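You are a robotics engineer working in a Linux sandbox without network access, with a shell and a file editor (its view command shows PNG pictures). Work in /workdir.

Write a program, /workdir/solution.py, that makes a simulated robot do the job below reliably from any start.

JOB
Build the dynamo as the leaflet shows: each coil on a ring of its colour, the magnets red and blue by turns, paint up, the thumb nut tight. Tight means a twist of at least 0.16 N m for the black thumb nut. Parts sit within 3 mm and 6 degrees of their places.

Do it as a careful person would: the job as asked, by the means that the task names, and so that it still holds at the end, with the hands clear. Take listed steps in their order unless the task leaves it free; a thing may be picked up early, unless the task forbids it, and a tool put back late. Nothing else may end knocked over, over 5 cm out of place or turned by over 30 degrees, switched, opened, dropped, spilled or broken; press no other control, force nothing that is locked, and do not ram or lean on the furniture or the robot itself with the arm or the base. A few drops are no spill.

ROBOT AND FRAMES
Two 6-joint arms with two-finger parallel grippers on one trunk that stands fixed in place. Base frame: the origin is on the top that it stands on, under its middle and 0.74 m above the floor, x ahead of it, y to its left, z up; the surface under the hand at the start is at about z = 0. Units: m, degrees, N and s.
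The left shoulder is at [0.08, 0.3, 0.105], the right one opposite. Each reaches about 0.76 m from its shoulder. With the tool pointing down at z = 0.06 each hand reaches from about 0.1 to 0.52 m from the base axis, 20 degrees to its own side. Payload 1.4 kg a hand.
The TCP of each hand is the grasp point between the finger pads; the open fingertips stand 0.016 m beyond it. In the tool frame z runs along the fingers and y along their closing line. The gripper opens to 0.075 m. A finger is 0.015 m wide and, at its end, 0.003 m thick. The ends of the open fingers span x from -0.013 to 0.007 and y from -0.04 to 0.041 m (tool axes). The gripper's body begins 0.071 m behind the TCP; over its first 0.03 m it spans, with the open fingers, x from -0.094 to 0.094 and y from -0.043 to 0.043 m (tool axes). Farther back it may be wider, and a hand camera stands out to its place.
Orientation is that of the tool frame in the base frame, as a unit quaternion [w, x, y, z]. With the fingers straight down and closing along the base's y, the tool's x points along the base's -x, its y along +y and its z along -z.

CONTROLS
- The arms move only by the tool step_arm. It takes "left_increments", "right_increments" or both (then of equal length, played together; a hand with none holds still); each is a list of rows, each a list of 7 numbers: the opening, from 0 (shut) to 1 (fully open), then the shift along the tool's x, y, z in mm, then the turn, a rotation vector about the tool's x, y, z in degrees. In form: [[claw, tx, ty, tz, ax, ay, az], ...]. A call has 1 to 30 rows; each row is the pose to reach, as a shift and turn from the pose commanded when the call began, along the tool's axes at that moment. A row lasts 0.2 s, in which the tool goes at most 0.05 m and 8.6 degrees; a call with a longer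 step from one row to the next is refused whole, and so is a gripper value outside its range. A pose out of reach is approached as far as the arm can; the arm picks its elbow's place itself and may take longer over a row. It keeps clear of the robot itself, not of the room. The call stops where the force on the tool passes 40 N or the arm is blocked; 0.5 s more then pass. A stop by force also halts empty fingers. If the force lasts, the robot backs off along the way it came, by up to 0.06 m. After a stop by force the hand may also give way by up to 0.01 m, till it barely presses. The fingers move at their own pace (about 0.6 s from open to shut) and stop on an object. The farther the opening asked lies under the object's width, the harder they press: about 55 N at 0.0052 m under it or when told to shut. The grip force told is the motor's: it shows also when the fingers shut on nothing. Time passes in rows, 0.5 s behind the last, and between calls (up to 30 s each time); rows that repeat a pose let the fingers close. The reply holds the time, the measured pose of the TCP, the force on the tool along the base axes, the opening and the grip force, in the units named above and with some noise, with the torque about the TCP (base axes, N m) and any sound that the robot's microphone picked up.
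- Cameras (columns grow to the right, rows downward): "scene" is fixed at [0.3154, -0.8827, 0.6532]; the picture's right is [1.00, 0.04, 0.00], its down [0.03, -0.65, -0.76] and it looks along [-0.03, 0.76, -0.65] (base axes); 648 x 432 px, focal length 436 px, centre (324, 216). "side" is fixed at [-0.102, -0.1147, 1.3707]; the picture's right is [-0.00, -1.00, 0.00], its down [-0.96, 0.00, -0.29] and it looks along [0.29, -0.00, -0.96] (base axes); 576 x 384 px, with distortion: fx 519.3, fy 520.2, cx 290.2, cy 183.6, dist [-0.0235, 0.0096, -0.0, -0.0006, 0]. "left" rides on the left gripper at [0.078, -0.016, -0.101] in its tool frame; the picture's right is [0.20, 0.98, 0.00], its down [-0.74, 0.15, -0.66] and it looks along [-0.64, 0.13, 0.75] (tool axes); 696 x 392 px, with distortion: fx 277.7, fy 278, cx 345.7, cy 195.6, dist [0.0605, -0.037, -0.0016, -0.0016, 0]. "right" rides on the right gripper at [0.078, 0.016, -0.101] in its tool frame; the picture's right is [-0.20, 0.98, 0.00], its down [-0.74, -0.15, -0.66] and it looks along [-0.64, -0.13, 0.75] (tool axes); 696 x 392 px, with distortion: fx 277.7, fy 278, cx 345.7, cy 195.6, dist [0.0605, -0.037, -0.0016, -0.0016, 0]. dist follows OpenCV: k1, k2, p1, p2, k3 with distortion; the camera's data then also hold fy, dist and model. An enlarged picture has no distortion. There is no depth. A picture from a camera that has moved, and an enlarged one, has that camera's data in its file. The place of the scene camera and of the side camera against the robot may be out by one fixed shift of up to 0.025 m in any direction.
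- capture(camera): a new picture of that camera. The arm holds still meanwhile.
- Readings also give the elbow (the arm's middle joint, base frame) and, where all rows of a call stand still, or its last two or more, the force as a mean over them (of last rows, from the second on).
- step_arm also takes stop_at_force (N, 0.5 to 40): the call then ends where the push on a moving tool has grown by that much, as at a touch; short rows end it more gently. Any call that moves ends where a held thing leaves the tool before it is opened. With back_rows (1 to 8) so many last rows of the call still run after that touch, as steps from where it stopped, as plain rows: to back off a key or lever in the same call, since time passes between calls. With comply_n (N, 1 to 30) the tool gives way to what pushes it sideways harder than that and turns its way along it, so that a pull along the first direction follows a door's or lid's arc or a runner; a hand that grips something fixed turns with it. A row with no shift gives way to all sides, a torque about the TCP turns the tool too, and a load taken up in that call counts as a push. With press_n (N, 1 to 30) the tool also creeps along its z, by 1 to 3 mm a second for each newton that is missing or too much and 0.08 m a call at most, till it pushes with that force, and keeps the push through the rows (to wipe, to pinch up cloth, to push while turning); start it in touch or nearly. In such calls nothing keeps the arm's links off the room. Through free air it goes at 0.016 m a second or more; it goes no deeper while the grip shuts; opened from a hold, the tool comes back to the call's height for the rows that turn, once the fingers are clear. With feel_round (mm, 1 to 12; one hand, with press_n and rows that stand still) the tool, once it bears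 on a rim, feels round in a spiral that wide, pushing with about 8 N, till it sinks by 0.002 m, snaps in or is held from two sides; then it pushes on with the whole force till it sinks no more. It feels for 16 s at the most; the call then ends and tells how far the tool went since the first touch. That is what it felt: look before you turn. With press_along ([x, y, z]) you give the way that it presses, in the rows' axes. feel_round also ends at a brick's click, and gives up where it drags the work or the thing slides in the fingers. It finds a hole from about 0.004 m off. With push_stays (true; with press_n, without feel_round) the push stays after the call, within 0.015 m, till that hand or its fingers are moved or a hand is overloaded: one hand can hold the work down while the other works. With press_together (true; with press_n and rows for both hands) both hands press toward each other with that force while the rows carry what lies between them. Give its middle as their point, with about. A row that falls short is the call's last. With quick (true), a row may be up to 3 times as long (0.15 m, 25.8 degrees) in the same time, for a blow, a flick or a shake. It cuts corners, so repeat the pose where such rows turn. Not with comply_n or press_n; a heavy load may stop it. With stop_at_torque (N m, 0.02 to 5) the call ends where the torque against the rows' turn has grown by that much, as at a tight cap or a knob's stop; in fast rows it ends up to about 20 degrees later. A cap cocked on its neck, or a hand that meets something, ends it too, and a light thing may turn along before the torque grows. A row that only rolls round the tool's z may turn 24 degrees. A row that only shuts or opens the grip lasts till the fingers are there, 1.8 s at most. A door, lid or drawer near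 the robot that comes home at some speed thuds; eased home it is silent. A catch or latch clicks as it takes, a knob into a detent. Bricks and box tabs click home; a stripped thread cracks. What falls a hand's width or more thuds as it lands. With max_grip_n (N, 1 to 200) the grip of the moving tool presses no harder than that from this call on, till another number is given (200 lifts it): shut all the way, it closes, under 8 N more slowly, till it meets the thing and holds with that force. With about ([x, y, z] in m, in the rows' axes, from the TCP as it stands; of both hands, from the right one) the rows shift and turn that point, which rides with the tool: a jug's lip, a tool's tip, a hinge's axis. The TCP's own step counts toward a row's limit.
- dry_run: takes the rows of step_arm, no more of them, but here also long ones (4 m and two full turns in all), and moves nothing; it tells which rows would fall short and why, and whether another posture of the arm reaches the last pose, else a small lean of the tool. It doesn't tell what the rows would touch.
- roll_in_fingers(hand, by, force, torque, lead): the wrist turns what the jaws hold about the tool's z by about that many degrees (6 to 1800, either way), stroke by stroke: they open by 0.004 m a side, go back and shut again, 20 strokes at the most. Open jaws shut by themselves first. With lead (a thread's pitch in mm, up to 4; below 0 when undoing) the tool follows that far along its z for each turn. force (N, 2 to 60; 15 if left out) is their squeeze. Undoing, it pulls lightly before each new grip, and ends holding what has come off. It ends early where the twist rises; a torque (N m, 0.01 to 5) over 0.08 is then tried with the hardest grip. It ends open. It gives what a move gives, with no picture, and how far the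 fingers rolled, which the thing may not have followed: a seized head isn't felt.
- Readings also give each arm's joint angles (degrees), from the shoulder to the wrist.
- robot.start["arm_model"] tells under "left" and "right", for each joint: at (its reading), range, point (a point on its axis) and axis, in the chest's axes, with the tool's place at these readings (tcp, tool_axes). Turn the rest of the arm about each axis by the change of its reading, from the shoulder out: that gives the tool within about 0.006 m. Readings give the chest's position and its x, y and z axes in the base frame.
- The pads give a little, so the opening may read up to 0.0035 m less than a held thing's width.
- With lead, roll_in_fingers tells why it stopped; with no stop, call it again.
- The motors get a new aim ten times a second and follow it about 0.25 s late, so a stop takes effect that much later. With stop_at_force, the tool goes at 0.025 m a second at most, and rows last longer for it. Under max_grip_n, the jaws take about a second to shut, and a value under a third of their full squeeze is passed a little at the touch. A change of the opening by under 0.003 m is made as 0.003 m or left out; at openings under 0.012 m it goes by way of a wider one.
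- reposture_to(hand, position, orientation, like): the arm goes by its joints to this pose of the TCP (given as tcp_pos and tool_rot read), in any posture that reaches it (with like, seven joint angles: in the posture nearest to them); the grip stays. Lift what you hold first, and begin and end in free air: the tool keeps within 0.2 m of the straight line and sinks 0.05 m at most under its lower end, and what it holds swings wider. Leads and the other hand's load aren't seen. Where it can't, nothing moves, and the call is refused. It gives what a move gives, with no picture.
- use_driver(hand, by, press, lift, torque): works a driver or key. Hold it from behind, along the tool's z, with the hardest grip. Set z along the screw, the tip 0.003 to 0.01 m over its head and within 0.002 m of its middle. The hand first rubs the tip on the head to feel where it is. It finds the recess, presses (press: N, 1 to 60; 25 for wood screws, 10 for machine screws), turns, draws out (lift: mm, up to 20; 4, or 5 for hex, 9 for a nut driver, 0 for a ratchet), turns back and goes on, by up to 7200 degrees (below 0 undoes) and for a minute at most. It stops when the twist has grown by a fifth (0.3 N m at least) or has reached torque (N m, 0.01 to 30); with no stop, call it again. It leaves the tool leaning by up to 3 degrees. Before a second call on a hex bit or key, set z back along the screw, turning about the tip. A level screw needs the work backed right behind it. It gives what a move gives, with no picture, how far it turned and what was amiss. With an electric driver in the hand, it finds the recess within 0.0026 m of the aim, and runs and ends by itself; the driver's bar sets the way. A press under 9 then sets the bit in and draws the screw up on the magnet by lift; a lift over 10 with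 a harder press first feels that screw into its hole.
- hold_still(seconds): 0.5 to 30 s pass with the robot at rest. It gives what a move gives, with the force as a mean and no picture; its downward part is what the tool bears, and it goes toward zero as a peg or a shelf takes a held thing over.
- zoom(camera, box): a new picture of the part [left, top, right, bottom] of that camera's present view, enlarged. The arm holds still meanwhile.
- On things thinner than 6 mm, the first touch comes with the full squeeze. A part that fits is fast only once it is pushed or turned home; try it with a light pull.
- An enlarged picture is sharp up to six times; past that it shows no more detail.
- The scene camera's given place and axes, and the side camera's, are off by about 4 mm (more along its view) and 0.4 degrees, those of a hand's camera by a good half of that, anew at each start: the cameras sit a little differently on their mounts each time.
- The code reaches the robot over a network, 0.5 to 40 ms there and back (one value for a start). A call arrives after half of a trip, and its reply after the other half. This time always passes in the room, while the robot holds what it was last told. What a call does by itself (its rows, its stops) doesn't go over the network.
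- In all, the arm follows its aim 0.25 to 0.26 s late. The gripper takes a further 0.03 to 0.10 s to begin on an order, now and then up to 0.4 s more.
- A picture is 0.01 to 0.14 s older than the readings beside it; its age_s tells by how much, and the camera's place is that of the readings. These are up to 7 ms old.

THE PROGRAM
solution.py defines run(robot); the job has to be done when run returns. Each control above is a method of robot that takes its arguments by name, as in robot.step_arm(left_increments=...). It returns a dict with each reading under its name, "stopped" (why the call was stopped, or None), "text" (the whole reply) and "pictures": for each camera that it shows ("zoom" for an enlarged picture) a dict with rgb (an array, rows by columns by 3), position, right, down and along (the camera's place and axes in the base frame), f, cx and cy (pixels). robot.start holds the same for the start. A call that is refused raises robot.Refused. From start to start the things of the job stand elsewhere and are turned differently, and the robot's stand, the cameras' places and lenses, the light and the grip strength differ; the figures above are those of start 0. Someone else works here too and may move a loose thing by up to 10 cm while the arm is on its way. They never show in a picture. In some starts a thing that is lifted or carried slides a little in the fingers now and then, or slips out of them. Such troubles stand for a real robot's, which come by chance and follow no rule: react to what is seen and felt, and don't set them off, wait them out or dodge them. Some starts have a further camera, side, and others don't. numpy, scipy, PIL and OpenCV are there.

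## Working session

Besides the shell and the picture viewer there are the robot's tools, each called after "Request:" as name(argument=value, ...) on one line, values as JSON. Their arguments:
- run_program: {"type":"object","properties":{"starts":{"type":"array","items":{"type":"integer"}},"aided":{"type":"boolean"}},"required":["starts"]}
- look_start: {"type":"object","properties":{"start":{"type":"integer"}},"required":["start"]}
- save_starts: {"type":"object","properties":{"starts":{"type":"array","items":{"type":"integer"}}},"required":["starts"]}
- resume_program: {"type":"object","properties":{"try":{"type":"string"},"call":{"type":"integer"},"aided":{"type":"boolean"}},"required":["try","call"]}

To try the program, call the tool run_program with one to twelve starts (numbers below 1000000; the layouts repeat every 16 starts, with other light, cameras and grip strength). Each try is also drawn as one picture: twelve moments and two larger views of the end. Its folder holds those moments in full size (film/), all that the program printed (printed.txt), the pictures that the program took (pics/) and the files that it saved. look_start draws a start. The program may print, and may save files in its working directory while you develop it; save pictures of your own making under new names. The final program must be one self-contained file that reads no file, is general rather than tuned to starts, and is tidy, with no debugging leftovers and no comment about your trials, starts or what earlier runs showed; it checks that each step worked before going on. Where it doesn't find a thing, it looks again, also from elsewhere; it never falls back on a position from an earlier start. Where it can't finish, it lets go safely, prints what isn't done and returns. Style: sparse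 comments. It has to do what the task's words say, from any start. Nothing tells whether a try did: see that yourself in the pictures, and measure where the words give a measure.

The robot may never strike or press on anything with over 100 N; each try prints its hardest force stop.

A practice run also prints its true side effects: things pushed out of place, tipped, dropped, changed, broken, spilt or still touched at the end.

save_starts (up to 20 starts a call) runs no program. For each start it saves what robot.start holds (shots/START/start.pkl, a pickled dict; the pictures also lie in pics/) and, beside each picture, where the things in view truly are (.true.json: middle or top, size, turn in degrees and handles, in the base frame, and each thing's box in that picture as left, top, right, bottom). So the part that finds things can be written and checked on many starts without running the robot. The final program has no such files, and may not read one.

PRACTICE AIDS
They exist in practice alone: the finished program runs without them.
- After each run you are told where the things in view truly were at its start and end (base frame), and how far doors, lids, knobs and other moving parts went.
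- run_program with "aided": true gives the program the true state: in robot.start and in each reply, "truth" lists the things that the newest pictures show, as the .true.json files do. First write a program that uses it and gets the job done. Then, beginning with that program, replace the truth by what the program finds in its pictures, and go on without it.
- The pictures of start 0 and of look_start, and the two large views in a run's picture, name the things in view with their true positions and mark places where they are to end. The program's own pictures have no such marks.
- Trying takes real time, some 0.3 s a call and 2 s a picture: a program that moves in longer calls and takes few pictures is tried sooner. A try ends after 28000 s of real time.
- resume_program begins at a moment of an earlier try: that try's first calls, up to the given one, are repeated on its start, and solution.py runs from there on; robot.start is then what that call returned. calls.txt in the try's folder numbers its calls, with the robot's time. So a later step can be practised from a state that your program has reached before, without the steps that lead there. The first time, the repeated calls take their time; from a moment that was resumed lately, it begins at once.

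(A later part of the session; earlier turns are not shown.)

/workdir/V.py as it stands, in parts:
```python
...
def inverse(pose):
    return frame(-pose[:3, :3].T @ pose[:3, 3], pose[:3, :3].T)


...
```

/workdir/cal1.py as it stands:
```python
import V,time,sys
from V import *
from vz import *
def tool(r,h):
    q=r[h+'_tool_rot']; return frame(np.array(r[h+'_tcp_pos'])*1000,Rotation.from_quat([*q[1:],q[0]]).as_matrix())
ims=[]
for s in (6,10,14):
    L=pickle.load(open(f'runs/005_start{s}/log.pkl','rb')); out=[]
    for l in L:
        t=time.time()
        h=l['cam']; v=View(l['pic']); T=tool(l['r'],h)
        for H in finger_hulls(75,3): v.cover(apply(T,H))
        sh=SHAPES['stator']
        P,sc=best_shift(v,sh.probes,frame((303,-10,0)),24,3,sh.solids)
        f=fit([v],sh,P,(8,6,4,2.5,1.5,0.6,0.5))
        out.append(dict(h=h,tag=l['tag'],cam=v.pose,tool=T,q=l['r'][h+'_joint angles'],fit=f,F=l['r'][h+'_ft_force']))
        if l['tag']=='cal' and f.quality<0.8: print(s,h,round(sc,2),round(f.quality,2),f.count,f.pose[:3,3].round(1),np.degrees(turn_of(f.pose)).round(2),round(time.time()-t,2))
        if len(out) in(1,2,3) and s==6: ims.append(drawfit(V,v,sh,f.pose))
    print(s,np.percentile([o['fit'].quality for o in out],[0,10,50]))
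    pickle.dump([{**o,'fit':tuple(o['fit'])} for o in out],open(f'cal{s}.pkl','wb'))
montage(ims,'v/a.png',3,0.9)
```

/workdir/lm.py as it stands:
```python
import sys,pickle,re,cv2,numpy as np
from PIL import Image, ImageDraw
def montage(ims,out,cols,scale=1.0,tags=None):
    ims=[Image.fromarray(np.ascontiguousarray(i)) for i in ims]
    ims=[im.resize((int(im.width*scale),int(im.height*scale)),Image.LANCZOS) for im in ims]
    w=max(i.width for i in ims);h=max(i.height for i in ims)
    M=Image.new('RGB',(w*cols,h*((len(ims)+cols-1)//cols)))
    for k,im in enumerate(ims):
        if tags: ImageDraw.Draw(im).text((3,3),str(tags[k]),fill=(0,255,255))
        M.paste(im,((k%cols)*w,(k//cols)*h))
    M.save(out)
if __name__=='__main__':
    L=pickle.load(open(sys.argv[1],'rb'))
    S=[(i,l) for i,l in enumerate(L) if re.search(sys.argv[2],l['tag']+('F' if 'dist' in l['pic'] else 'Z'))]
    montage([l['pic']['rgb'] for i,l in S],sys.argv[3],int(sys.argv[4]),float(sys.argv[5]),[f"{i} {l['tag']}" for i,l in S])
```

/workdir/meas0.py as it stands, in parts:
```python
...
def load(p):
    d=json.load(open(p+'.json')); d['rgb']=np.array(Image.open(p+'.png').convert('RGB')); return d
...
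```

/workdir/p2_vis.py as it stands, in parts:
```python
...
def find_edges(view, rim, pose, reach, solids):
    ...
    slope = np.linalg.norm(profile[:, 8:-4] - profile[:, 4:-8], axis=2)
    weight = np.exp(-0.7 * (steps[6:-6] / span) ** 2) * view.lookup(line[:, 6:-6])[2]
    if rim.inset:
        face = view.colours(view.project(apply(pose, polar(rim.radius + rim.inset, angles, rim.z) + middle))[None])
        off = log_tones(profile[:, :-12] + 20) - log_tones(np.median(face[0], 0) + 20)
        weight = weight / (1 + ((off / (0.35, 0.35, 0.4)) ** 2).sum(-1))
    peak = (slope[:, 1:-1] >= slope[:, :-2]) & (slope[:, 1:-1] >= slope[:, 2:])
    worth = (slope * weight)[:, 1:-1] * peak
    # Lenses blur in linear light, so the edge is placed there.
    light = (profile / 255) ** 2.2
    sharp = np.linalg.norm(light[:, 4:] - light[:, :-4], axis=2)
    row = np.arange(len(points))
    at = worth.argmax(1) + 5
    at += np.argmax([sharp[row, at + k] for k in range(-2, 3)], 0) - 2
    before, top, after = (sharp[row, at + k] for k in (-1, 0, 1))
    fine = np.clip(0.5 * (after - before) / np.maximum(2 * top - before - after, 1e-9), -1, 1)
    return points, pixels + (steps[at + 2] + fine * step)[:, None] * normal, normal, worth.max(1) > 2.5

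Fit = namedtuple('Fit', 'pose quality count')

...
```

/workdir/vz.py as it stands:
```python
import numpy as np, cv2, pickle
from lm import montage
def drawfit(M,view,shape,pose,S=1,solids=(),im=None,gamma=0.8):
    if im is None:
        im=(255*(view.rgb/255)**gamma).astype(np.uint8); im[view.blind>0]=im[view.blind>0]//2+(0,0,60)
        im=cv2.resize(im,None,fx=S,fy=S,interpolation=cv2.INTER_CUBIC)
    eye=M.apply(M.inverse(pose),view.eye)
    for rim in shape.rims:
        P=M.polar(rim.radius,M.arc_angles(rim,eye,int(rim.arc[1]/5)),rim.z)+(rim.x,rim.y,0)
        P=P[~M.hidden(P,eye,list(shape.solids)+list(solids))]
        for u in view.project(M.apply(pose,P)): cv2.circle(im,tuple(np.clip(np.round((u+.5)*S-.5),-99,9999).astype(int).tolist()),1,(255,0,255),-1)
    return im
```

```bash
cd /workdir; python3 - <<'EOF'
s=open('p2_vis.py').read()
a=s.index("    # Lenses blur in linear"); b=s.index("Fit = namedtuple")
s=s[:a]+'''    row, at = np.arange(len(points)), worth.argmax(1) + 1
    before, top, after = (slope[row, at + k] for k in (-1, 0, 1))
    fine = np.clip(0.5 * (after - before) / np.maximum(2 * top - before - after, 1e-6), -1, 1)
    return points, pixels + (steps[at + 6] + fine * step)[:, None] * normal, normal, worth.max(1) > 2.5


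'''+s[b:]
open('p2_vis.py','w').write(s)
EOF
cat p1_geo.py p2_vis.py > V.py; python3 cal1.py | grep '^[0-9]* \['; python3 cal4.py | grep '(1, 1)' | cut -c1-170
cat > cal5.py <<'EOF'
from cal4 import *
for s in (6,10):
    C=[c for c in pickle.load(open(f'cal{s}.pkl','rb')) if c['tag']=='step']
    T0=C[0]['tool']; P0=C[0]['fit'][0]
    for k,sl in enumerate((slice(1,8),slice(8,15),slice(15,22))):
        rd=np.array([(inverse(T0)@c['tool'])[:3,3] for c in C[sl]]); tr=np.array([(inverse(T0)@P0@inverse(c['fit'][0])@c['tool'])[:3,3] for c in C[sl]])
        print(s,'axis',k,'read',rd[:,k].round(1),'true-read',*[(tr-rd)[:,j].round(1) for j in range(3)])
EOF
python3 cal5.py
```

```text
6 [0.44036697 0.83761905 0.97899641]
10 [0.416      0.97802632 0.99145299]
14 [0.33566434 0.98360006 0.99568958]
6 right (1, 1) rms [0.44 0.5  0.52 0.11 0.09 0.13] off [ 0.31  0.4  -1.78 -0.39  1.59  0.17] mount [-2.39  2.77 -0.97 -0.07  0.14 -0.05] flex [ 0.   -0.    0.5  -0.06 -0.
6 left (1, 1) rms [0.53 0.58 0.75 0.21 0.2  0.1 ] off [-0.87  0.13 -0.64  2.53 -1.32  0.99] mount [-0.34  2.35  1.24  0.13 -0.34 -0.03] flex [0.   0.01 0.15 0.41 0.51 0.0
10 right (1, 1) rms [0.58 0.69 0.55 0.15 0.14 0.14] off [-0.34  1.03 -3.22  1.9   0.08 -3.09] mount [-3.24 -0.07 -1.96 -0.32 -0.1   0.  ] flex [-0.   -0.02  0.65  0.16 -1
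10 left (1, 1) rms [0.45 0.52 0.68 0.14 0.1  0.09] off [-0.04  1.24 -1.03  1.54  1.15 -1.24] mount [-1.57 -0.59 -0.62  0.34 -0.11  0.01] flex [-0.   -0.02  0.17  0.06 -0.
14 right (1, 1) rms [0.49 0.55 0.33 0.1  0.08 0.1 ] off [-0.6   0.52 -1.56  0.79 -0.98 -0.68] mount [-1.53 -1.46 -4.29 -0.05 -0.11 -0.  ] flex [-0.   -0.    0.41  0.02 -0
14 left (1, 1) rms [0.46 0.48 0.78 0.16 0.1  0.08] off [-0.02  0.18  0.54 -0.24  0.05 -2.87] mount [-3.02 -0.57 -2.34  0.2   0.07  0.  ] flex [-0.    0.02  0.    0.29 -1.
6 axis 0 read [ 0.4  2.8  4.1  2.4 -0.2 -2.1 -4. ] true-read [-0.1 -0.1 -0.1  0.1 -0.2 -0.1 -0.1] [ 0.3 -0.5  0.1 -0.5  0.   0.   0.1] [ 0.4  0.7  0.5  0.6  0.  -0.  -0.1]
6 axis 1 read [ 1.2  2.8  4.   3.3  1.8  0.6 -1.1] true-read [-0.3 -0.3 -0.2 -0.2 -0.2 -0.4 -0.2] [-1.4 -1.7 -1.4 -0.8  0.3  0.8  0.4] [0.2 0.2 0.1 0.1 0.  0.2 0.1]
6 axis 2 read [-0.9 -2.9 -3.8 -3.  -2.3 -1.   1. ] true-read [-0.3 -0.1 -0.3 -0.3 -0.2 -0.4 -0.1] [ 0.4  0.1 -0.   0.3 -0.   0.1  0.1] [ 0.1  0.2  0.1  0.3 -0.   0.1  0. ]
10 axis 0 read [ 1.9  3.8  5.7  3.8  2.   0.3 -1.5] true-read [ 0.  -0.1  0.1 -0.3 -0.2  0.1 -0.2] [ 0.1  0.4 -0.3 -0.4 -0.9 -0.5 -0.7] [ 0.3  0.6  0.8  0.3 -0.1 -0.   0.1]
10 axis 1 read [ 1.6  3.   4.4  3.8  2.7  1.2 -0.6] true-read [ 0.1 -0.1 -0.3 -0.2 -0.4 -0.1 -0.2] [-2.2 -2.6 -2.  -1.6 -0.6  0.2  0.3] [ 0.2  0.  -0.  -0.2  0.1  0.2 -0.3]
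10 axis 2 read [ 0.  -1.  -2.8 -2.4 -1.7  0.   1.2] true-read [-0.1  0.3 -0.1 -0.1  0.3 -0.  -0. ] [-0.3 -0.1 -0.2 -0.4  0.  -0.1 -0.9] [ 0.1  0.3 -0.1 -0.3 -0.3 -0.3 -0.2]
```

```bash
cd /workdir && ls && cat p1_geo.py
```

```text
V.py
cal1.py
cal10.pkl
cal14.pkl
cal2.py
cal3.py
cal4.py
cal5.py
cal6.pkl
col.py
exp_head.py
lay.py
lm.py
m1.pkl
m1.py
m2.py
m3.py
m4.py
m5.py
m6.py
meas0.py
mont.py
p1_geo.py
p2_vis.py
pics
runs
shots
solution.py
start0
v
vz.py
"""Builds the pedal desk dynamo. Lengths are in mm; a pose is a 4 x 4 matrix."""
from collections import namedtuple

import cv2
import numpy as np
from scipy.spatial.transform import Rotation

UP = np.array([0.0, 0.0, 1.0])


class Trouble(Exception):
    """A step did not work and may be tried again."""


class GiveUp(Exception):
    """The job cannot be finished."""


def frame(place=(0, 0, 0), axes=None):
    pose = np.eye(4)
    pose[:3, 3] = place
    if axes is not None:
        pose[:3, :3] = axes
    return pose


def turn(vector):
    return cv2.Rodrigues(np.asarray(vector, float))[0]


def turn_of(axes):
    return Rotation.from_matrix(axes[:3, :3]).as_rotvec()


def about_z(degrees):
    return turn([0, 0, np.radians(degrees)])


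def between(a, b):
    """The shortest turn that takes the direction a to b."""
    axis = np.cross(a, b)
    size = np.linalg.norm(axis)
    return turn(axis * np.arctan2(size, a @ b) / max(size, 1e-12))


def angle(a, b):
    return np.degrees(np.arctan2(np.linalg.norm(np.cross(a, b)), a @ b))


def inverse(pose):
    return frame(-pose[:3, :3].T @ pose[:3, 3], pose[:3, :3].T)


def apply(pose, points):
    return np.asarray(points, float) @ pose[:3, :3].T + pose[:3, 3]


def wrap(degrees, period=360):
    return (degrees + period / 2) % period - period / 2


def bearing_of(vector):
    return np.degrees(np.arctan2(vector[1], vector[0]))


def polar(radius, degrees, z=0.0):
    a = np.radians(degrees)
    return np.stack(np.broadcast_arrays(radius * np.cos(a), radius * np.sin(a), z), -1)


def apart(a, b):
    return float(np.hypot(a[0] - b[0], a[1] - b[1]))
```

```bash
cd /workdir && cat p2_vis.py && cat exp_head.py && cat cal4.py && cat vz.py
```

```text
# A rim is a level circle on a part (origin: the middle of its foot). The part's own colour is
# found `inset` mm from it. `arc` is the stretch in view: its middle, counted from the side
# that faces the camera, and its half width. Only plain rims serve for the first, wide search.
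Rim = namedtuple('Rim', 'radius z inset arc plain rough x y', defaults=(True, 0.0, 0.0, 0.0))
Solid = namedtuple('Solid', 'x y radius foot top')
Probe = namedtuple('Probe', 'tone radius z arc x y', defaults=(0.0, 0.0))
Shape = namedtuple('Shape', 'radius height rims probes solids', defaults=((),))
ALL, NEAR, FAR = (0, 180), (0, 62), (180, 85)

PLATE_TOP, PEG_TOP, SHAFT_TOP = 12.0, 32.0, 73.3
PEGS = polar(54.0, np.arange(6) * 60.0)
POCKETS = polar(55.0, np.arange(4) * 90.0)


def coil_shape(colour):
    rims = [Rim(18, 18, -5, FAR), Rim(7.5, 18, 5, ALL), Rim(18, 18, -5, NEAR, False),
            Rim(18, 16, None, NEAR, False), Rim(18, 0, None, NEAR, False)]
    return Shape(18, 18, rims, [[Probe(colour, 10, 18, ALL), Probe(colour, 16, 18, ALL)],
                                [Probe('-' + colour, 21, 18, FAR)]])


def magnet_shape(colour):
    rims = [Rim(12.5, 15, -4, FAR), Rim(12.5, 5.7, -2.5, NEAR), Rim(12.5, 15, -4, NEAR, False),
            Rim(12.33, 0, None, NEAR, False)]
    return Shape(12.5, 16, rims, [[Probe(colour, 4, 16, ALL), Probe(colour, 10.5, 16, ALL)],
                                  [Probe('-' + colour, 15, 16, FAR), Probe('-' + colour, 12.5, 2, NEAR)]])


def stator_shape():
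    rims = [Rim(83.27, PLATE_TOP, -3, ALL, False)]
    for x, y, _ in PEGS:
        rims += [Rim(22.6, PLATE_TOP, -2.5, ALL, x=x, y=y), Rim(14.15, PLATE_TOP, 2.5, ALL, False, x=x, y=y)]
    probes = [[Probe('paint', 20.3, PLATE_TOP, ALL, x, y) for x, y, _ in PEGS],
              [Probe('dark', 25, PLATE_TOP, ALL, x, y) for x, y, _ in PEGS] + [Probe('dark', 80, PLATE_TOP, ALL)]]
    solids = [Solid(0, 0, 5, 0, SHAFT_TOP)] + [Solid(x, y, 6.75, 0, PEG_TOP) for x, y, _ in PEGS]
    return Shape(85, PLATE_TOP, rims, probes, solids)


def rotor_shape():
    rims = [Rim(75, 4, -2, FAR), Rim(75, 0, -3, NEAR), Rim(21, 26, -2.5, (0, 100)), Rim(9, 19, 3, ALL),
            Rim(21, 26, -2.5, FAR, False)]
    for x, y, _ in POCKETS:
        rims += [Rim(16.25, 10, -1.3, (0, 100), x=x, y=y), Rim(13.1, 10, 1.3, ALL, x=x, y=y)]
    probes = [[Probe('orange', 72, 4, ALL), Probe('orange', 30, 4, ALL)],
              [Probe('-orange', 79, 4, FAR), Probe('-orange', 79, 0, NEAR)]]
    solids = [Solid(0, 0, 21, 0, 18.5)] + [Solid(x, y, 16.25, 0, 9.5) for x, y, _ in POCKETS]
    return Shape(75, 26, rims, probes, solids)


SHAPES = {
    'stator': stator_shape(),
    'rotor': rotor_shape(),
    'yellow': coil_shape('yellow'), 'green': coil_shape('green'), 'white': coil_shape('white'),
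    'red': magnet_shape('red'), 'blue': magnet_shape('blue'),
    'sleeve': Shape(9, 24, [Rim(9, 24, -1.5, ALL), Rim(6.05, 24, 1.5, NEAR), Rim(5.5, 23.3, -2, FAR),
                            Rim(9, 0, -2, NEAR)],
                    [[Probe('brass', 9, 4, (0, 45)), Probe('brass', 9, 12, (0, 45)), Probe('brass', 9, 20, (0, 45))],
                     [Probe('dim', 3, 24, ALL)], [Probe('-dark', 7.5, 24, ALL)],
                     [Probe('-brass', 12, 24, FAR), Probe('-brass', 12, 0, NEAR)]]),
    'bearing': Shape(15, 9, [Rim(12.55, 9, -2.1, ALL), Rim(8.3, 9, 2.1, ALL), Rim(5.55, 8.5, None, NEAR, False)],
                     [[Probe('dark', 10.4, 9, ALL)], [Probe('-dark', 7, 9, ALL), Probe('-dark', 13.8, 9, ALL)]]),
    'nut': Shape(16, 15, [Rim(15.5, 15, -4, FAR, rough=0.5), Rim(5.4, 15, 4, ALL),
                          Rim(15.5, 4, -2, NEAR, rough=0.5)],
                 [[Probe('dark', 7.5, 15, ALL), Probe('dark', 13.5, 15, ALL)],
                  [Probe('-dark', 19, 15, FAR), Probe('-dark', 22, 2, NEAR)]]),
}

TONES = {
    'wood': lambda a, b, v: (abs(a) < 0.14) & (abs(b) < 0.24) & (v > -0.85),
    'yellow': lambda a, b, v: (abs(a) < 0.22) & (b > 0.45) & (v > 0.0),
    'green': lambda a, b, v: (a < -0.6) & (b > -0.2) & (v > -0.8),
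    'white': lambda a, b, v: (a < -0.1) & (a > -0.45) & (b < -0.2) & (b > -0.65) & (v > 0.08),
    'red': lambda a, b, v: (a > 0.45) & (b < 0.05) & (v > -0.9),
    'blue': lambda a, b, v: (a < -0.3) & (b < -0.65),
    'orange': lambda a, b, v: (a > 0.38) & (b > 0.1),
    'brass': lambda a, b, v: (a > -0.08) & (a < 0.5) & (b > 0.3) & (v < 0.2),
    'dark': lambda a, b, v: (v < -0.75) & (abs(a) < 0.6),
    'dim': lambda a, b, v: v < -0.5,
}


def log_tones(rgb):
    level = np.log(rgb + 8.0)
    return np.stack([level[..., 0] - level[..., 1], level[..., 1] - level[..., 2], level.max(-1)], -1)


class View:
    """A picture with its camera. `blind` marks what the robot's own hand hides."""

    def __init__(self, picture, wood=None):
        self.rgb = np.asarray(picture['rgb'], np.float32)
        self.size = np.array(self.rgb.shape[1::-1])
        u, _, vt = np.linalg.svd(np.array([picture['right'], picture['down'], picture['along']], float).T)
        self.pose = frame(np.array(picture['position']) * 1000, u @ vt)
        self.focal = np.array([picture['f'], picture.get('fy') or picture['f']], float)
        self.centre = np.array([picture['cx'], picture['cy']], float) - 0.5
        self.lens = picture.get('dist')
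        self.blind = np.zeros(self.rgb.shape[:2], np.uint8)
        self.tones = log_tones(cv2.GaussianBlur(self.rgb, (0, 0), 0.6))
        self.masks = {}
        self.wood = self.wood_tone() if wood is None else wood

    def wood_tone(self):
        tones = self.tones[::4, ::4].reshape(-1, 3)
        a, b, v = tones.T
        likely = (a > 0.08) & (a < 0.36) & (b > 0.2) & (b < 0.62) & (v > 4.1)
        return np.median(tones[likely], 0) if likely.sum() > 300 else np.array([0.21, 0.38, 4.9])

    @property
    def eye(self):
        return self.pose[:3, 3]

    def mask(self, tone):
        if tone not in self.masks:
            if tone[0] == '-':
                self.masks[tone] = ~self.mask(tone[1:])
            elif tone == 'paint':
                self.masks[tone] = self.mask('yellow') | self.mask('green') | self.mask('white')
            else:
                self.masks[tone] = TONES[tone](*np.moveaxis(self.tones - self.wood, -1, 0))
        return self.masks[tone]

    def bend(self, flat):
        if self.lens is None:
            return flat
        k1, k2, p1, p2, k3 = self.lens
        x, y = np.clip(flat[..., 0], -2, 2), np.clip(flat[..., 1], -2, 2)
        r2 = np.minimum(x * x + y * y, 2.3)
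        gain = r2 * (k1 + r2 * (k2 + r2 * k3))
        return flat + np.stack([x * gain + 2 * p1 * x * y + p2 * (r2 + 2 * x * x),
                                y * gain + 2 * p2 * x * y + p1 * (r2 + 2 * y * y)], -1)

    def project(self, points):
        seen = (points - self.eye) @ self.pose[:3, :3]
        return self.bend(seen[..., :2] / np.maximum(seen[..., 2:], 1.0)) * self.focal + self.centre

    def on_level(self, pixels, z):
        bent = (np.asarray(pixels, float) - self.centre) / self.focal
        flat = bent
        for _ in range(4):
            flat = flat + bent - self.bend(flat)
        rays = np.concatenate([flat, np.ones_like(flat[..., :1])], -1) @ self.pose[:3, :3].T
        return self.eye + rays * (z - self.eye[2]) / np.minimum(rays[..., 2:], -0.02)

    def scale_at(self, point):
        return self.focal[0] / max((point - self.eye) @ self.pose[:3, 2], 1.0)

    def lookup(self, pixels):
        """Row and column of each pixel, and whether the picture shows it."""
        whole = np.rint(np.clip(pixels, -9, 9999)).astype(int)
        inside = ((whole >= 2) & (whole < self.size - 2)).all(-1)
        cols, rows = np.moveaxis(np.clip(whole, 0, self.size - 1), -1, 0)
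        return rows, cols, inside & (self.blind[rows, cols] == 0)

    def colours(self, pixels):
        pixels = pixels.astype(np.float32)
        return cv2.remap(self.rgb, pixels[..., 0], pixels[..., 1], cv2.INTER_LINEAR, borderMode=cv2.BORDER_REPLICATE)

    def cover(self, points):
        hull = cv2.convexHull(np.clip(self.project(points), -5000, 5000).astype(np.int32))
        cv2.fillConvexPoly(self.blind, hull, 1)


def hidden(points, eye, solids, margin=0.6):
    """Which points lie behind one of the upright cylinders, seen from the eye."""
    rise = np.maximum(eye[2] - points[..., 2], 1.0)
    way = eye[:2] - points[..., :2]
    result = np.zeros(points.shape[:-1], bool)
    for x, y, radius, foot, top in solids:
        offset = np.array([x, y]) - points[..., :2]
        first = np.maximum(foot - points[..., 2], 0) / rise
        last = (top - points[..., 2]) / rise
        share = np.clip((offset * way).sum(-1) / np.maximum((way * way).sum(-1), 1e-6), first, last)
        gap = np.linalg.norm(offset - share[..., None] * way, axis=-1)
        result |= (last > first) & (gap < radius + margin)
    return result


def arc_angles(item, eye, count):
    middle, half = item.arc
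    return bearing_of(eye[:2] - (item.x, item.y)) + middle + half * (2 * np.arange(count) + 1 - count) / count


def likeness(view, groups, pose, shifts, solids=()):
    """How well the tones round each shifted place match the probes, from 0 to 1."""
    eye = apply(inverse(pose), view.eye)
    score = np.ones(len(shifts))
    for group in groups:
        hits, seen, total = np.zeros(len(shifts)), np.zeros(len(shifts)), 0
        for probe in group:
            count = int(np.clip(probe.radius * probe.arc[1] / 150, 5, 28))
            points = polar(probe.radius, arc_angles(probe, eye, count), probe.z) + (probe.x, probe.y, 0)
            points = points[~hidden(points, eye, solids, 0.0)]
            rows, cols, shown = view.lookup(view.project(apply(pose, points[None] + shifts[:, None])))
            hits += (view.mask(probe.tone)[rows, cols] & shown).sum(1)
            seen += shown.sum(1)
            total += len(points)
        score *= hits / np.maximum(seen, max(0.35 * total, 1))
    return score


def best_shift(view, groups, pose, span, step, solids=()):
    """Slides the probes over the part's own level; gives the best pose and its score."""
    line = np.arange(-round(span / step), round(span / step) + 1) * step
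    shifts = np.stack([*np.meshgrid(line, line), np.zeros((len(line),) * 2)], -1).reshape(-1, 3)
    score = likeness(view, groups, pose, shifts, solids)
    best = shifts[np.argmax(score)]
    plateau = (score >= score.max() - 0.03) & (np.linalg.norm(shifts - best, axis=1) < 4 * step)
    return pose @ frame(shifts[plateau].mean(0)), float(score.max())


def find_edges(view, rim, pose, reach, solids):
    """Searches across a rim for its edge; gives the points, where they show, and the normals."""
    eye = apply(inverse(pose), view.eye)
    middle = np.array([rim.x, rim.y, 0.0])
    scale = view.scale_at(apply(pose, middle))
    angles = arc_angles(rim, eye, int(np.clip(rim.radius * scale * rim.arc[1] / 110, 12, 96)))
    points = polar(rim.radius, angles, rim.z) + middle
    pixels = view.project(apply(pose, points))
    tangent = view.project(apply(pose, polar(rim.radius, angles + 0.1, rim.z) + middle)) - pixels
    tangent /= np.maximum(np.linalg.norm(tangent, axis=1, keepdims=True), 1e-9)
    normal = np.stack([-tangent[:, 1], tangent[:, 0]], -1) * np.sign(rim.inset or 1)
    span = max((reach + rim.rough) * scale, 1.5)
    shown = ~hidden(points, eye, solids)
    for side in (-1, 0, 1):
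        shown &= view.lookup(pixels + side * min(span, 4) * normal)[2]
    if shown.sum() < 3:
        return np.zeros((0, 3)), np.zeros((0, 2)), np.zeros((0, 2)), np.zeros(0, bool)
    points, pixels, tangent, normal, angles = (v[shown] for v in (points, pixels, tangent, normal, angles))
    step = max(0.5, span / 16)
    steps = np.arange(-int(span / step) - 7, int(span / step) + 8) * step
    line = pixels[:, None] + steps[None, :, None] * normal[:, None]
    profile = sum(view.colours(line + side * tangent[:, None]) for side in (-1, 0, 1)) / 3
    slope = np.linalg.norm(profile[:, 8:-4] - profile[:, 4:-8], axis=2)
    weight = np.exp(-0.7 * (steps[6:-6] / span) ** 2) * view.lookup(line[:, 6:-6])[2]
    if rim.inset:
        face = view.colours(view.project(apply(pose, polar(rim.radius + rim.inset, angles, rim.z) + middle))[None])
        off = log_tones(profile[:, :-12] + 20) - log_tones(np.median(face[0], 0) + 20)
        weight = weight / (1 + ((off / (0.35, 0.35, 0.4)) ** 2).sum(-1))
    peak = (slope[:, 1:-1] >= slope[:, :-2]) & (slope[:, 1:-1] >= slope[:, 2:])
    worth = (slope * weight)[:, 1:-1] * peak
    row, at = np.arange(len(points)), worth.argmax(1) + 1
    before, top, after = (slope[row, at + k] for k in (-1, 0, 1))
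    fine = np.clip(0.5 * (after - before) / np.maximum(2 * top - before - after, 1e-6), -1, 1)
    return points, pixels + (steps[at + 6] + fine * step)[:, None] * normal, normal, worth.max(1) > 2.5


Fit = namedtuple('Fit', 'pose quality count')


def fit(views, shape, pose, reaches, slack=(8.0, 5.0), solids=()):
    """Fits the shape's rims to the edges in the views. `slack`: the trust in the pose, mm and degrees."""
    solids = list(shape.solids) + list(solids)
    stiffness = np.repeat([1 / slack[0], 1 / np.radians(slack[1])], 3)
    first, pose, quality, count = pose, pose.copy(), 0.0, 0
    for reach in reaches:
        found = []
        for view in views:
            rims = [rim for rim in shape.rims if rim.plain or reach < 0.7]
            edges = [find_edges(view, rim, pose, reach, solids) for rim in rims]
            points, pixels, normal, clear = (np.concatenate(column) for column in zip(*edges))
            sizes = [len(edge[0]) for edge in edges]
            rough = np.repeat([rim.rough for rim in rims], sizes)
            plain = np.repeat([rim.plain for rim in rims], sizes)
            found.append((view, points, pixels, normal, clear, rough, plain))
        for _ in range(4):
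            normal_matrix = np.diag(stiffness ** 2)
            drift = np.append(pose[:3, 3] - first[:3, 3], turn_of(pose[:3, :3] @ first[:3, :3].T))
            pull = -stiffness ** 2 * drift
            count = good = 0
            for view, points, pixels, normal, clear, rough, plain in found:
                world = apply(pose, points)
                shown = view.project(world)
                scale = view.scale_at(pose[:3, 3])
                miss = ((pixels - shown) * normal).sum(1)
                along = np.stack([((view.project(world + axis * 0.1) - shown) * normal).sum(1) * 10
                                  for axis in np.eye(3)], -1)
                rows = np.hstack([along, np.cross(world - pose[:3, 3], along)])
                spread = np.maximum(reach * scale / 4, 0.45) + 1.5 * rough * scale
                weight = clear / (spread ** 2 + miss ** 2) * spread ** 2 / (spread ** 2 + 0.3 * miss ** 2)
                normal_matrix += rows.T @ (rows * weight[:, None])
                pull += rows.T @ (miss * weight)
                count += plain.sum()
                good += (plain & clear & (abs(miss) < 0.6 + (0.08 + 1.4 * rough) * scale)).sum()
            change = np.linalg.solve(normal_matrix, pull)
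            pose = frame(pose[:3, 3] + change[:3], turn(change[3:]) @ pose[:3, :3])
            quality = good / max(count, 1)
    return Fit(pose, float(quality), int(count))


def finger_hulls(width, margin=0.0):
    """Corner points of both fingers and of the gripper's body, in the tool frame."""
    hulls = []
    for side in (-1, 1):
        corners = [(x, side * (width / 2 + y), z) for z, front, back, inner, outer in
                   ((16 + margin, 7, -6, 0, 3), (-56, 8, -94, 0, 21))
                   for x in (front + margin, back - margin) for y in (inner - margin, outer + margin)]
        hulls.append(np.array(corners, float))
    half = max(width / 2 + 21, 45) + margin
    hulls.append(np.array([(x, y, z) for x in (10 + margin, -94) for y in (-half, half) for z in (-66, -100)], float))
    return hulls


import numpy as np, time, pickle
from scipy.spatial.transform import Rotation as Rot
def pose(r,h):
    q=r[h+'_tool_rot']; return np.array(r[h+'_tcp_pos']),Rot.from_quat([*q[1:],q[0]]).as_matrix()
def rz(a): return Rot.from_euler('z',a,degrees=True).as_matrix()
def rx(a): return Rot.from_euler('x',a,degrees=True).as_matrix()
def down(yaw,tilt=0):
    return rz(yaw)@Rot.from_euler('y',-tilt,degrees=True).as_matrix()@np.diag([-1.,1,-1])
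def radial(h,p):
    return np.degrees(np.arctan2(p[1]-(0.3 if h=='left' else -0.3),p[0]-0.06))
class B:
    def __init__(s,robot): s.robot=robot; s.r=robot.start; s.log=[]; s.g={'left':1,'right':1}
    def go(s,h,p,R,g=None,hold=0,**kw):
        if g is not None: s.g[h]=g
        g=s.g[h]
        p0,R0=pose(s.r,h)
        d=R0.T@(np.array(p)-p0)*1000; w=Rot.from_matrix(R0.T@R).as_rotvec(degrees=True)
        n=int(max(1,np.ceil(np.linalg.norm(d)/30),np.ceil(np.linalg.norm(w)/7)))
        rows=[[g,*(d*k/n),*(w*k/n)] for k in range(1,n+1)]
        rows+=[rows[-1]]*hold
        t=time.time()
        s.r=s.robot.step_arm(**{h+'_increments':[[float(x) for x in r] for r in rows]},**kw)
        p1,R1=pose(s.r,h)
        print('go',n,np.round(p,4),'err',np.round((p1-p)*1000,1),np.round(Rot.from_matrix(R1@R.T).as_rotvec(degrees=True),2),s.r[h+'_ft_force'],s.r[h+'_joint angles'],s.r['stopped'],s.r[h+'_grip_width'],s.r['clock'],round(time.time()-t,2))
    def snap(s,cam,at=None,size=None,tag=''):
        if at is None: r=s.robot.capture(camera=cam)
        else:
            pc=s.last[cam]
            d=np.array(at)-pc['position']; z=d@pc['along']
            u=pc['cx']+pc['f']*d@pc['right']/z; v=pc['cy']+pc['f']*d@pc['down']/z
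            H,W=pc['rgb'].shape[:2]; w=size/2; hh=w*H/W
            u=np.clip(u,w,W-w); v=np.clip(v,hh,H-hh)
            r=s.robot.zoom(camera=cam,box=[int(u-w),int(v-hh),int(u+w),int(v+hh)])
        pic=list(r['pictures'].values())[0]
        if at is None: s.last[cam]=pic
        s.log.append(dict(tag=tag,cam=cam,pic=pic,r={k:v for k,v in s.r.items() if k not in('pictures','text','truth')}))
        return pic
    last={}
    def save(s): pickle.dump(s.log,open('log.pkl','wb'))
from V import *
import pickle
from scipy.optimize import least_squares
np.set_printoptions(precision=2,suppress=True,linewidth=200)
J=[0,1,3,4,5,6]
def chain(am,q):
    T=np.eye(4); out=[]
    for j in J:
        p=np.array(am['point'][j])*1000+(0,0,105); a=np.array(am['axis'][j]); a/=np.linalg.norm(a)
        out.append((apply(T,p),T[:3,:3]@a)); R=turn(a*np.radians(q[j]-am['at'][j])); T=T@frame(p-R@p,R)
    return out
def warp(ax,d):
    T=np.eye(4)
    for (p,a),x in zip(ax,d): R=turn(a*np.radians(x)); T=T@frame(p-R@p,R)
    return T
def grav(ax,tool):
    com=[(ax[1][0]+ax[2][0])/2,(ax[2][0]+ax[3][0])/2,ax[3][0],apply(tool,(-43,0,-110))]; m=[1.4,1.0,.5,.9]; first=[1,2,3,5]
    return np.array([sum(np.cross((c-p)/1000,(0,0,-9.8*w))@a for c,w,f in zip(com,m,first) if f>=i) for i,(p,a) in enumerate(ax)])
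if __name__=='__main__':
  for s in (6,10,14):
    st=pickle.load(open(f'shots/{s}/start.pkl','rb')); C=pickle.load(open(f'cal{s}.pkl','rb'))
    for h in ('right','left'):
        D=[c for c in C if c['h']==h]; prev=st[h+'_joint angles']
        for c in D:
            c['ax']=chain(st['arm_model'][h],c['q']); c['g']=grav(c['ax'],c['tool']); c['dq']=np.clip((np.array(c['q'])-prev)[J]/1.0,-1,1); prev=c['q']
        D=[c for c in D if c['fit'][1]>.8 and c['tag']=='cal']
        def res(x,use):
            out=[]
            for c in D:
                d=x[:6]+use[0]*x[12:18]*c['g']+use[1]*x[18:24]*c['dq']
                Mt=c['tool']@frame(x[6:9],turn(np.radians(x[9:12])))@inverse(c['tool'])
                S=warp(c['ax'],d)@Mt@c['fit'][0]
                out+=[*(S[:3,3]-(303,-10,0)-x[24:27]),*(np.degrees(turn_of(S))*2)]
            return np.r_[out,x[:6]*.05,x[6:9]*.1,x[9:12],x[12:24]*.2,x[24:27]*.5]
        for use in ((0,0),(1,0),(1,1)):
            r=least_squares(res,np.zeros(27),args=(use,),max_nfev=8); E=r.fun[:6*len(D)].reshape(-1,6)*(1,1,1,.5,.5,.5)
            print(s,h,use,'rms',E.std(0), *(('off',r.x[:6],'mount',r.x[6:12],'flex',r.x[12:18],'lash',r.x[18:24]) if use==(1,1) else ()))
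import numpy as np, cv2, pickle
from lm import montage
def drawfit(M,view,shape,pose,S=1,solids=(),im=None,gamma=0.8):
    if im is None:
        im=(255*(view.rgb/255)**gamma).astype(np.uint8); im[view.blind>0]=im[view.blind>0]//2+(0,0,60)
        im=cv2.resize(im,None,fx=S,fy=S,interpolation=cv2.INTER_CUBIC)
    eye=M.apply(M.inverse(pose),view.eye)
    for rim in shape.rims:
        P=M.polar(rim.radius,M.arc_angles(rim,eye,int(rim.arc[1]/5)),rim.z)+(rim.x,rim.y,0)
        P=P[~M.hidden(P,eye,list(shape.solids)+list(solids))]
        for u in view.project(M.apply(pose,P)): cv2.circle(im,tuple(np.clip(np.round((u+.5)*S-.5),-99,9999).astype(int).tolist()),1,(255,0,255),-1)
    return im
```

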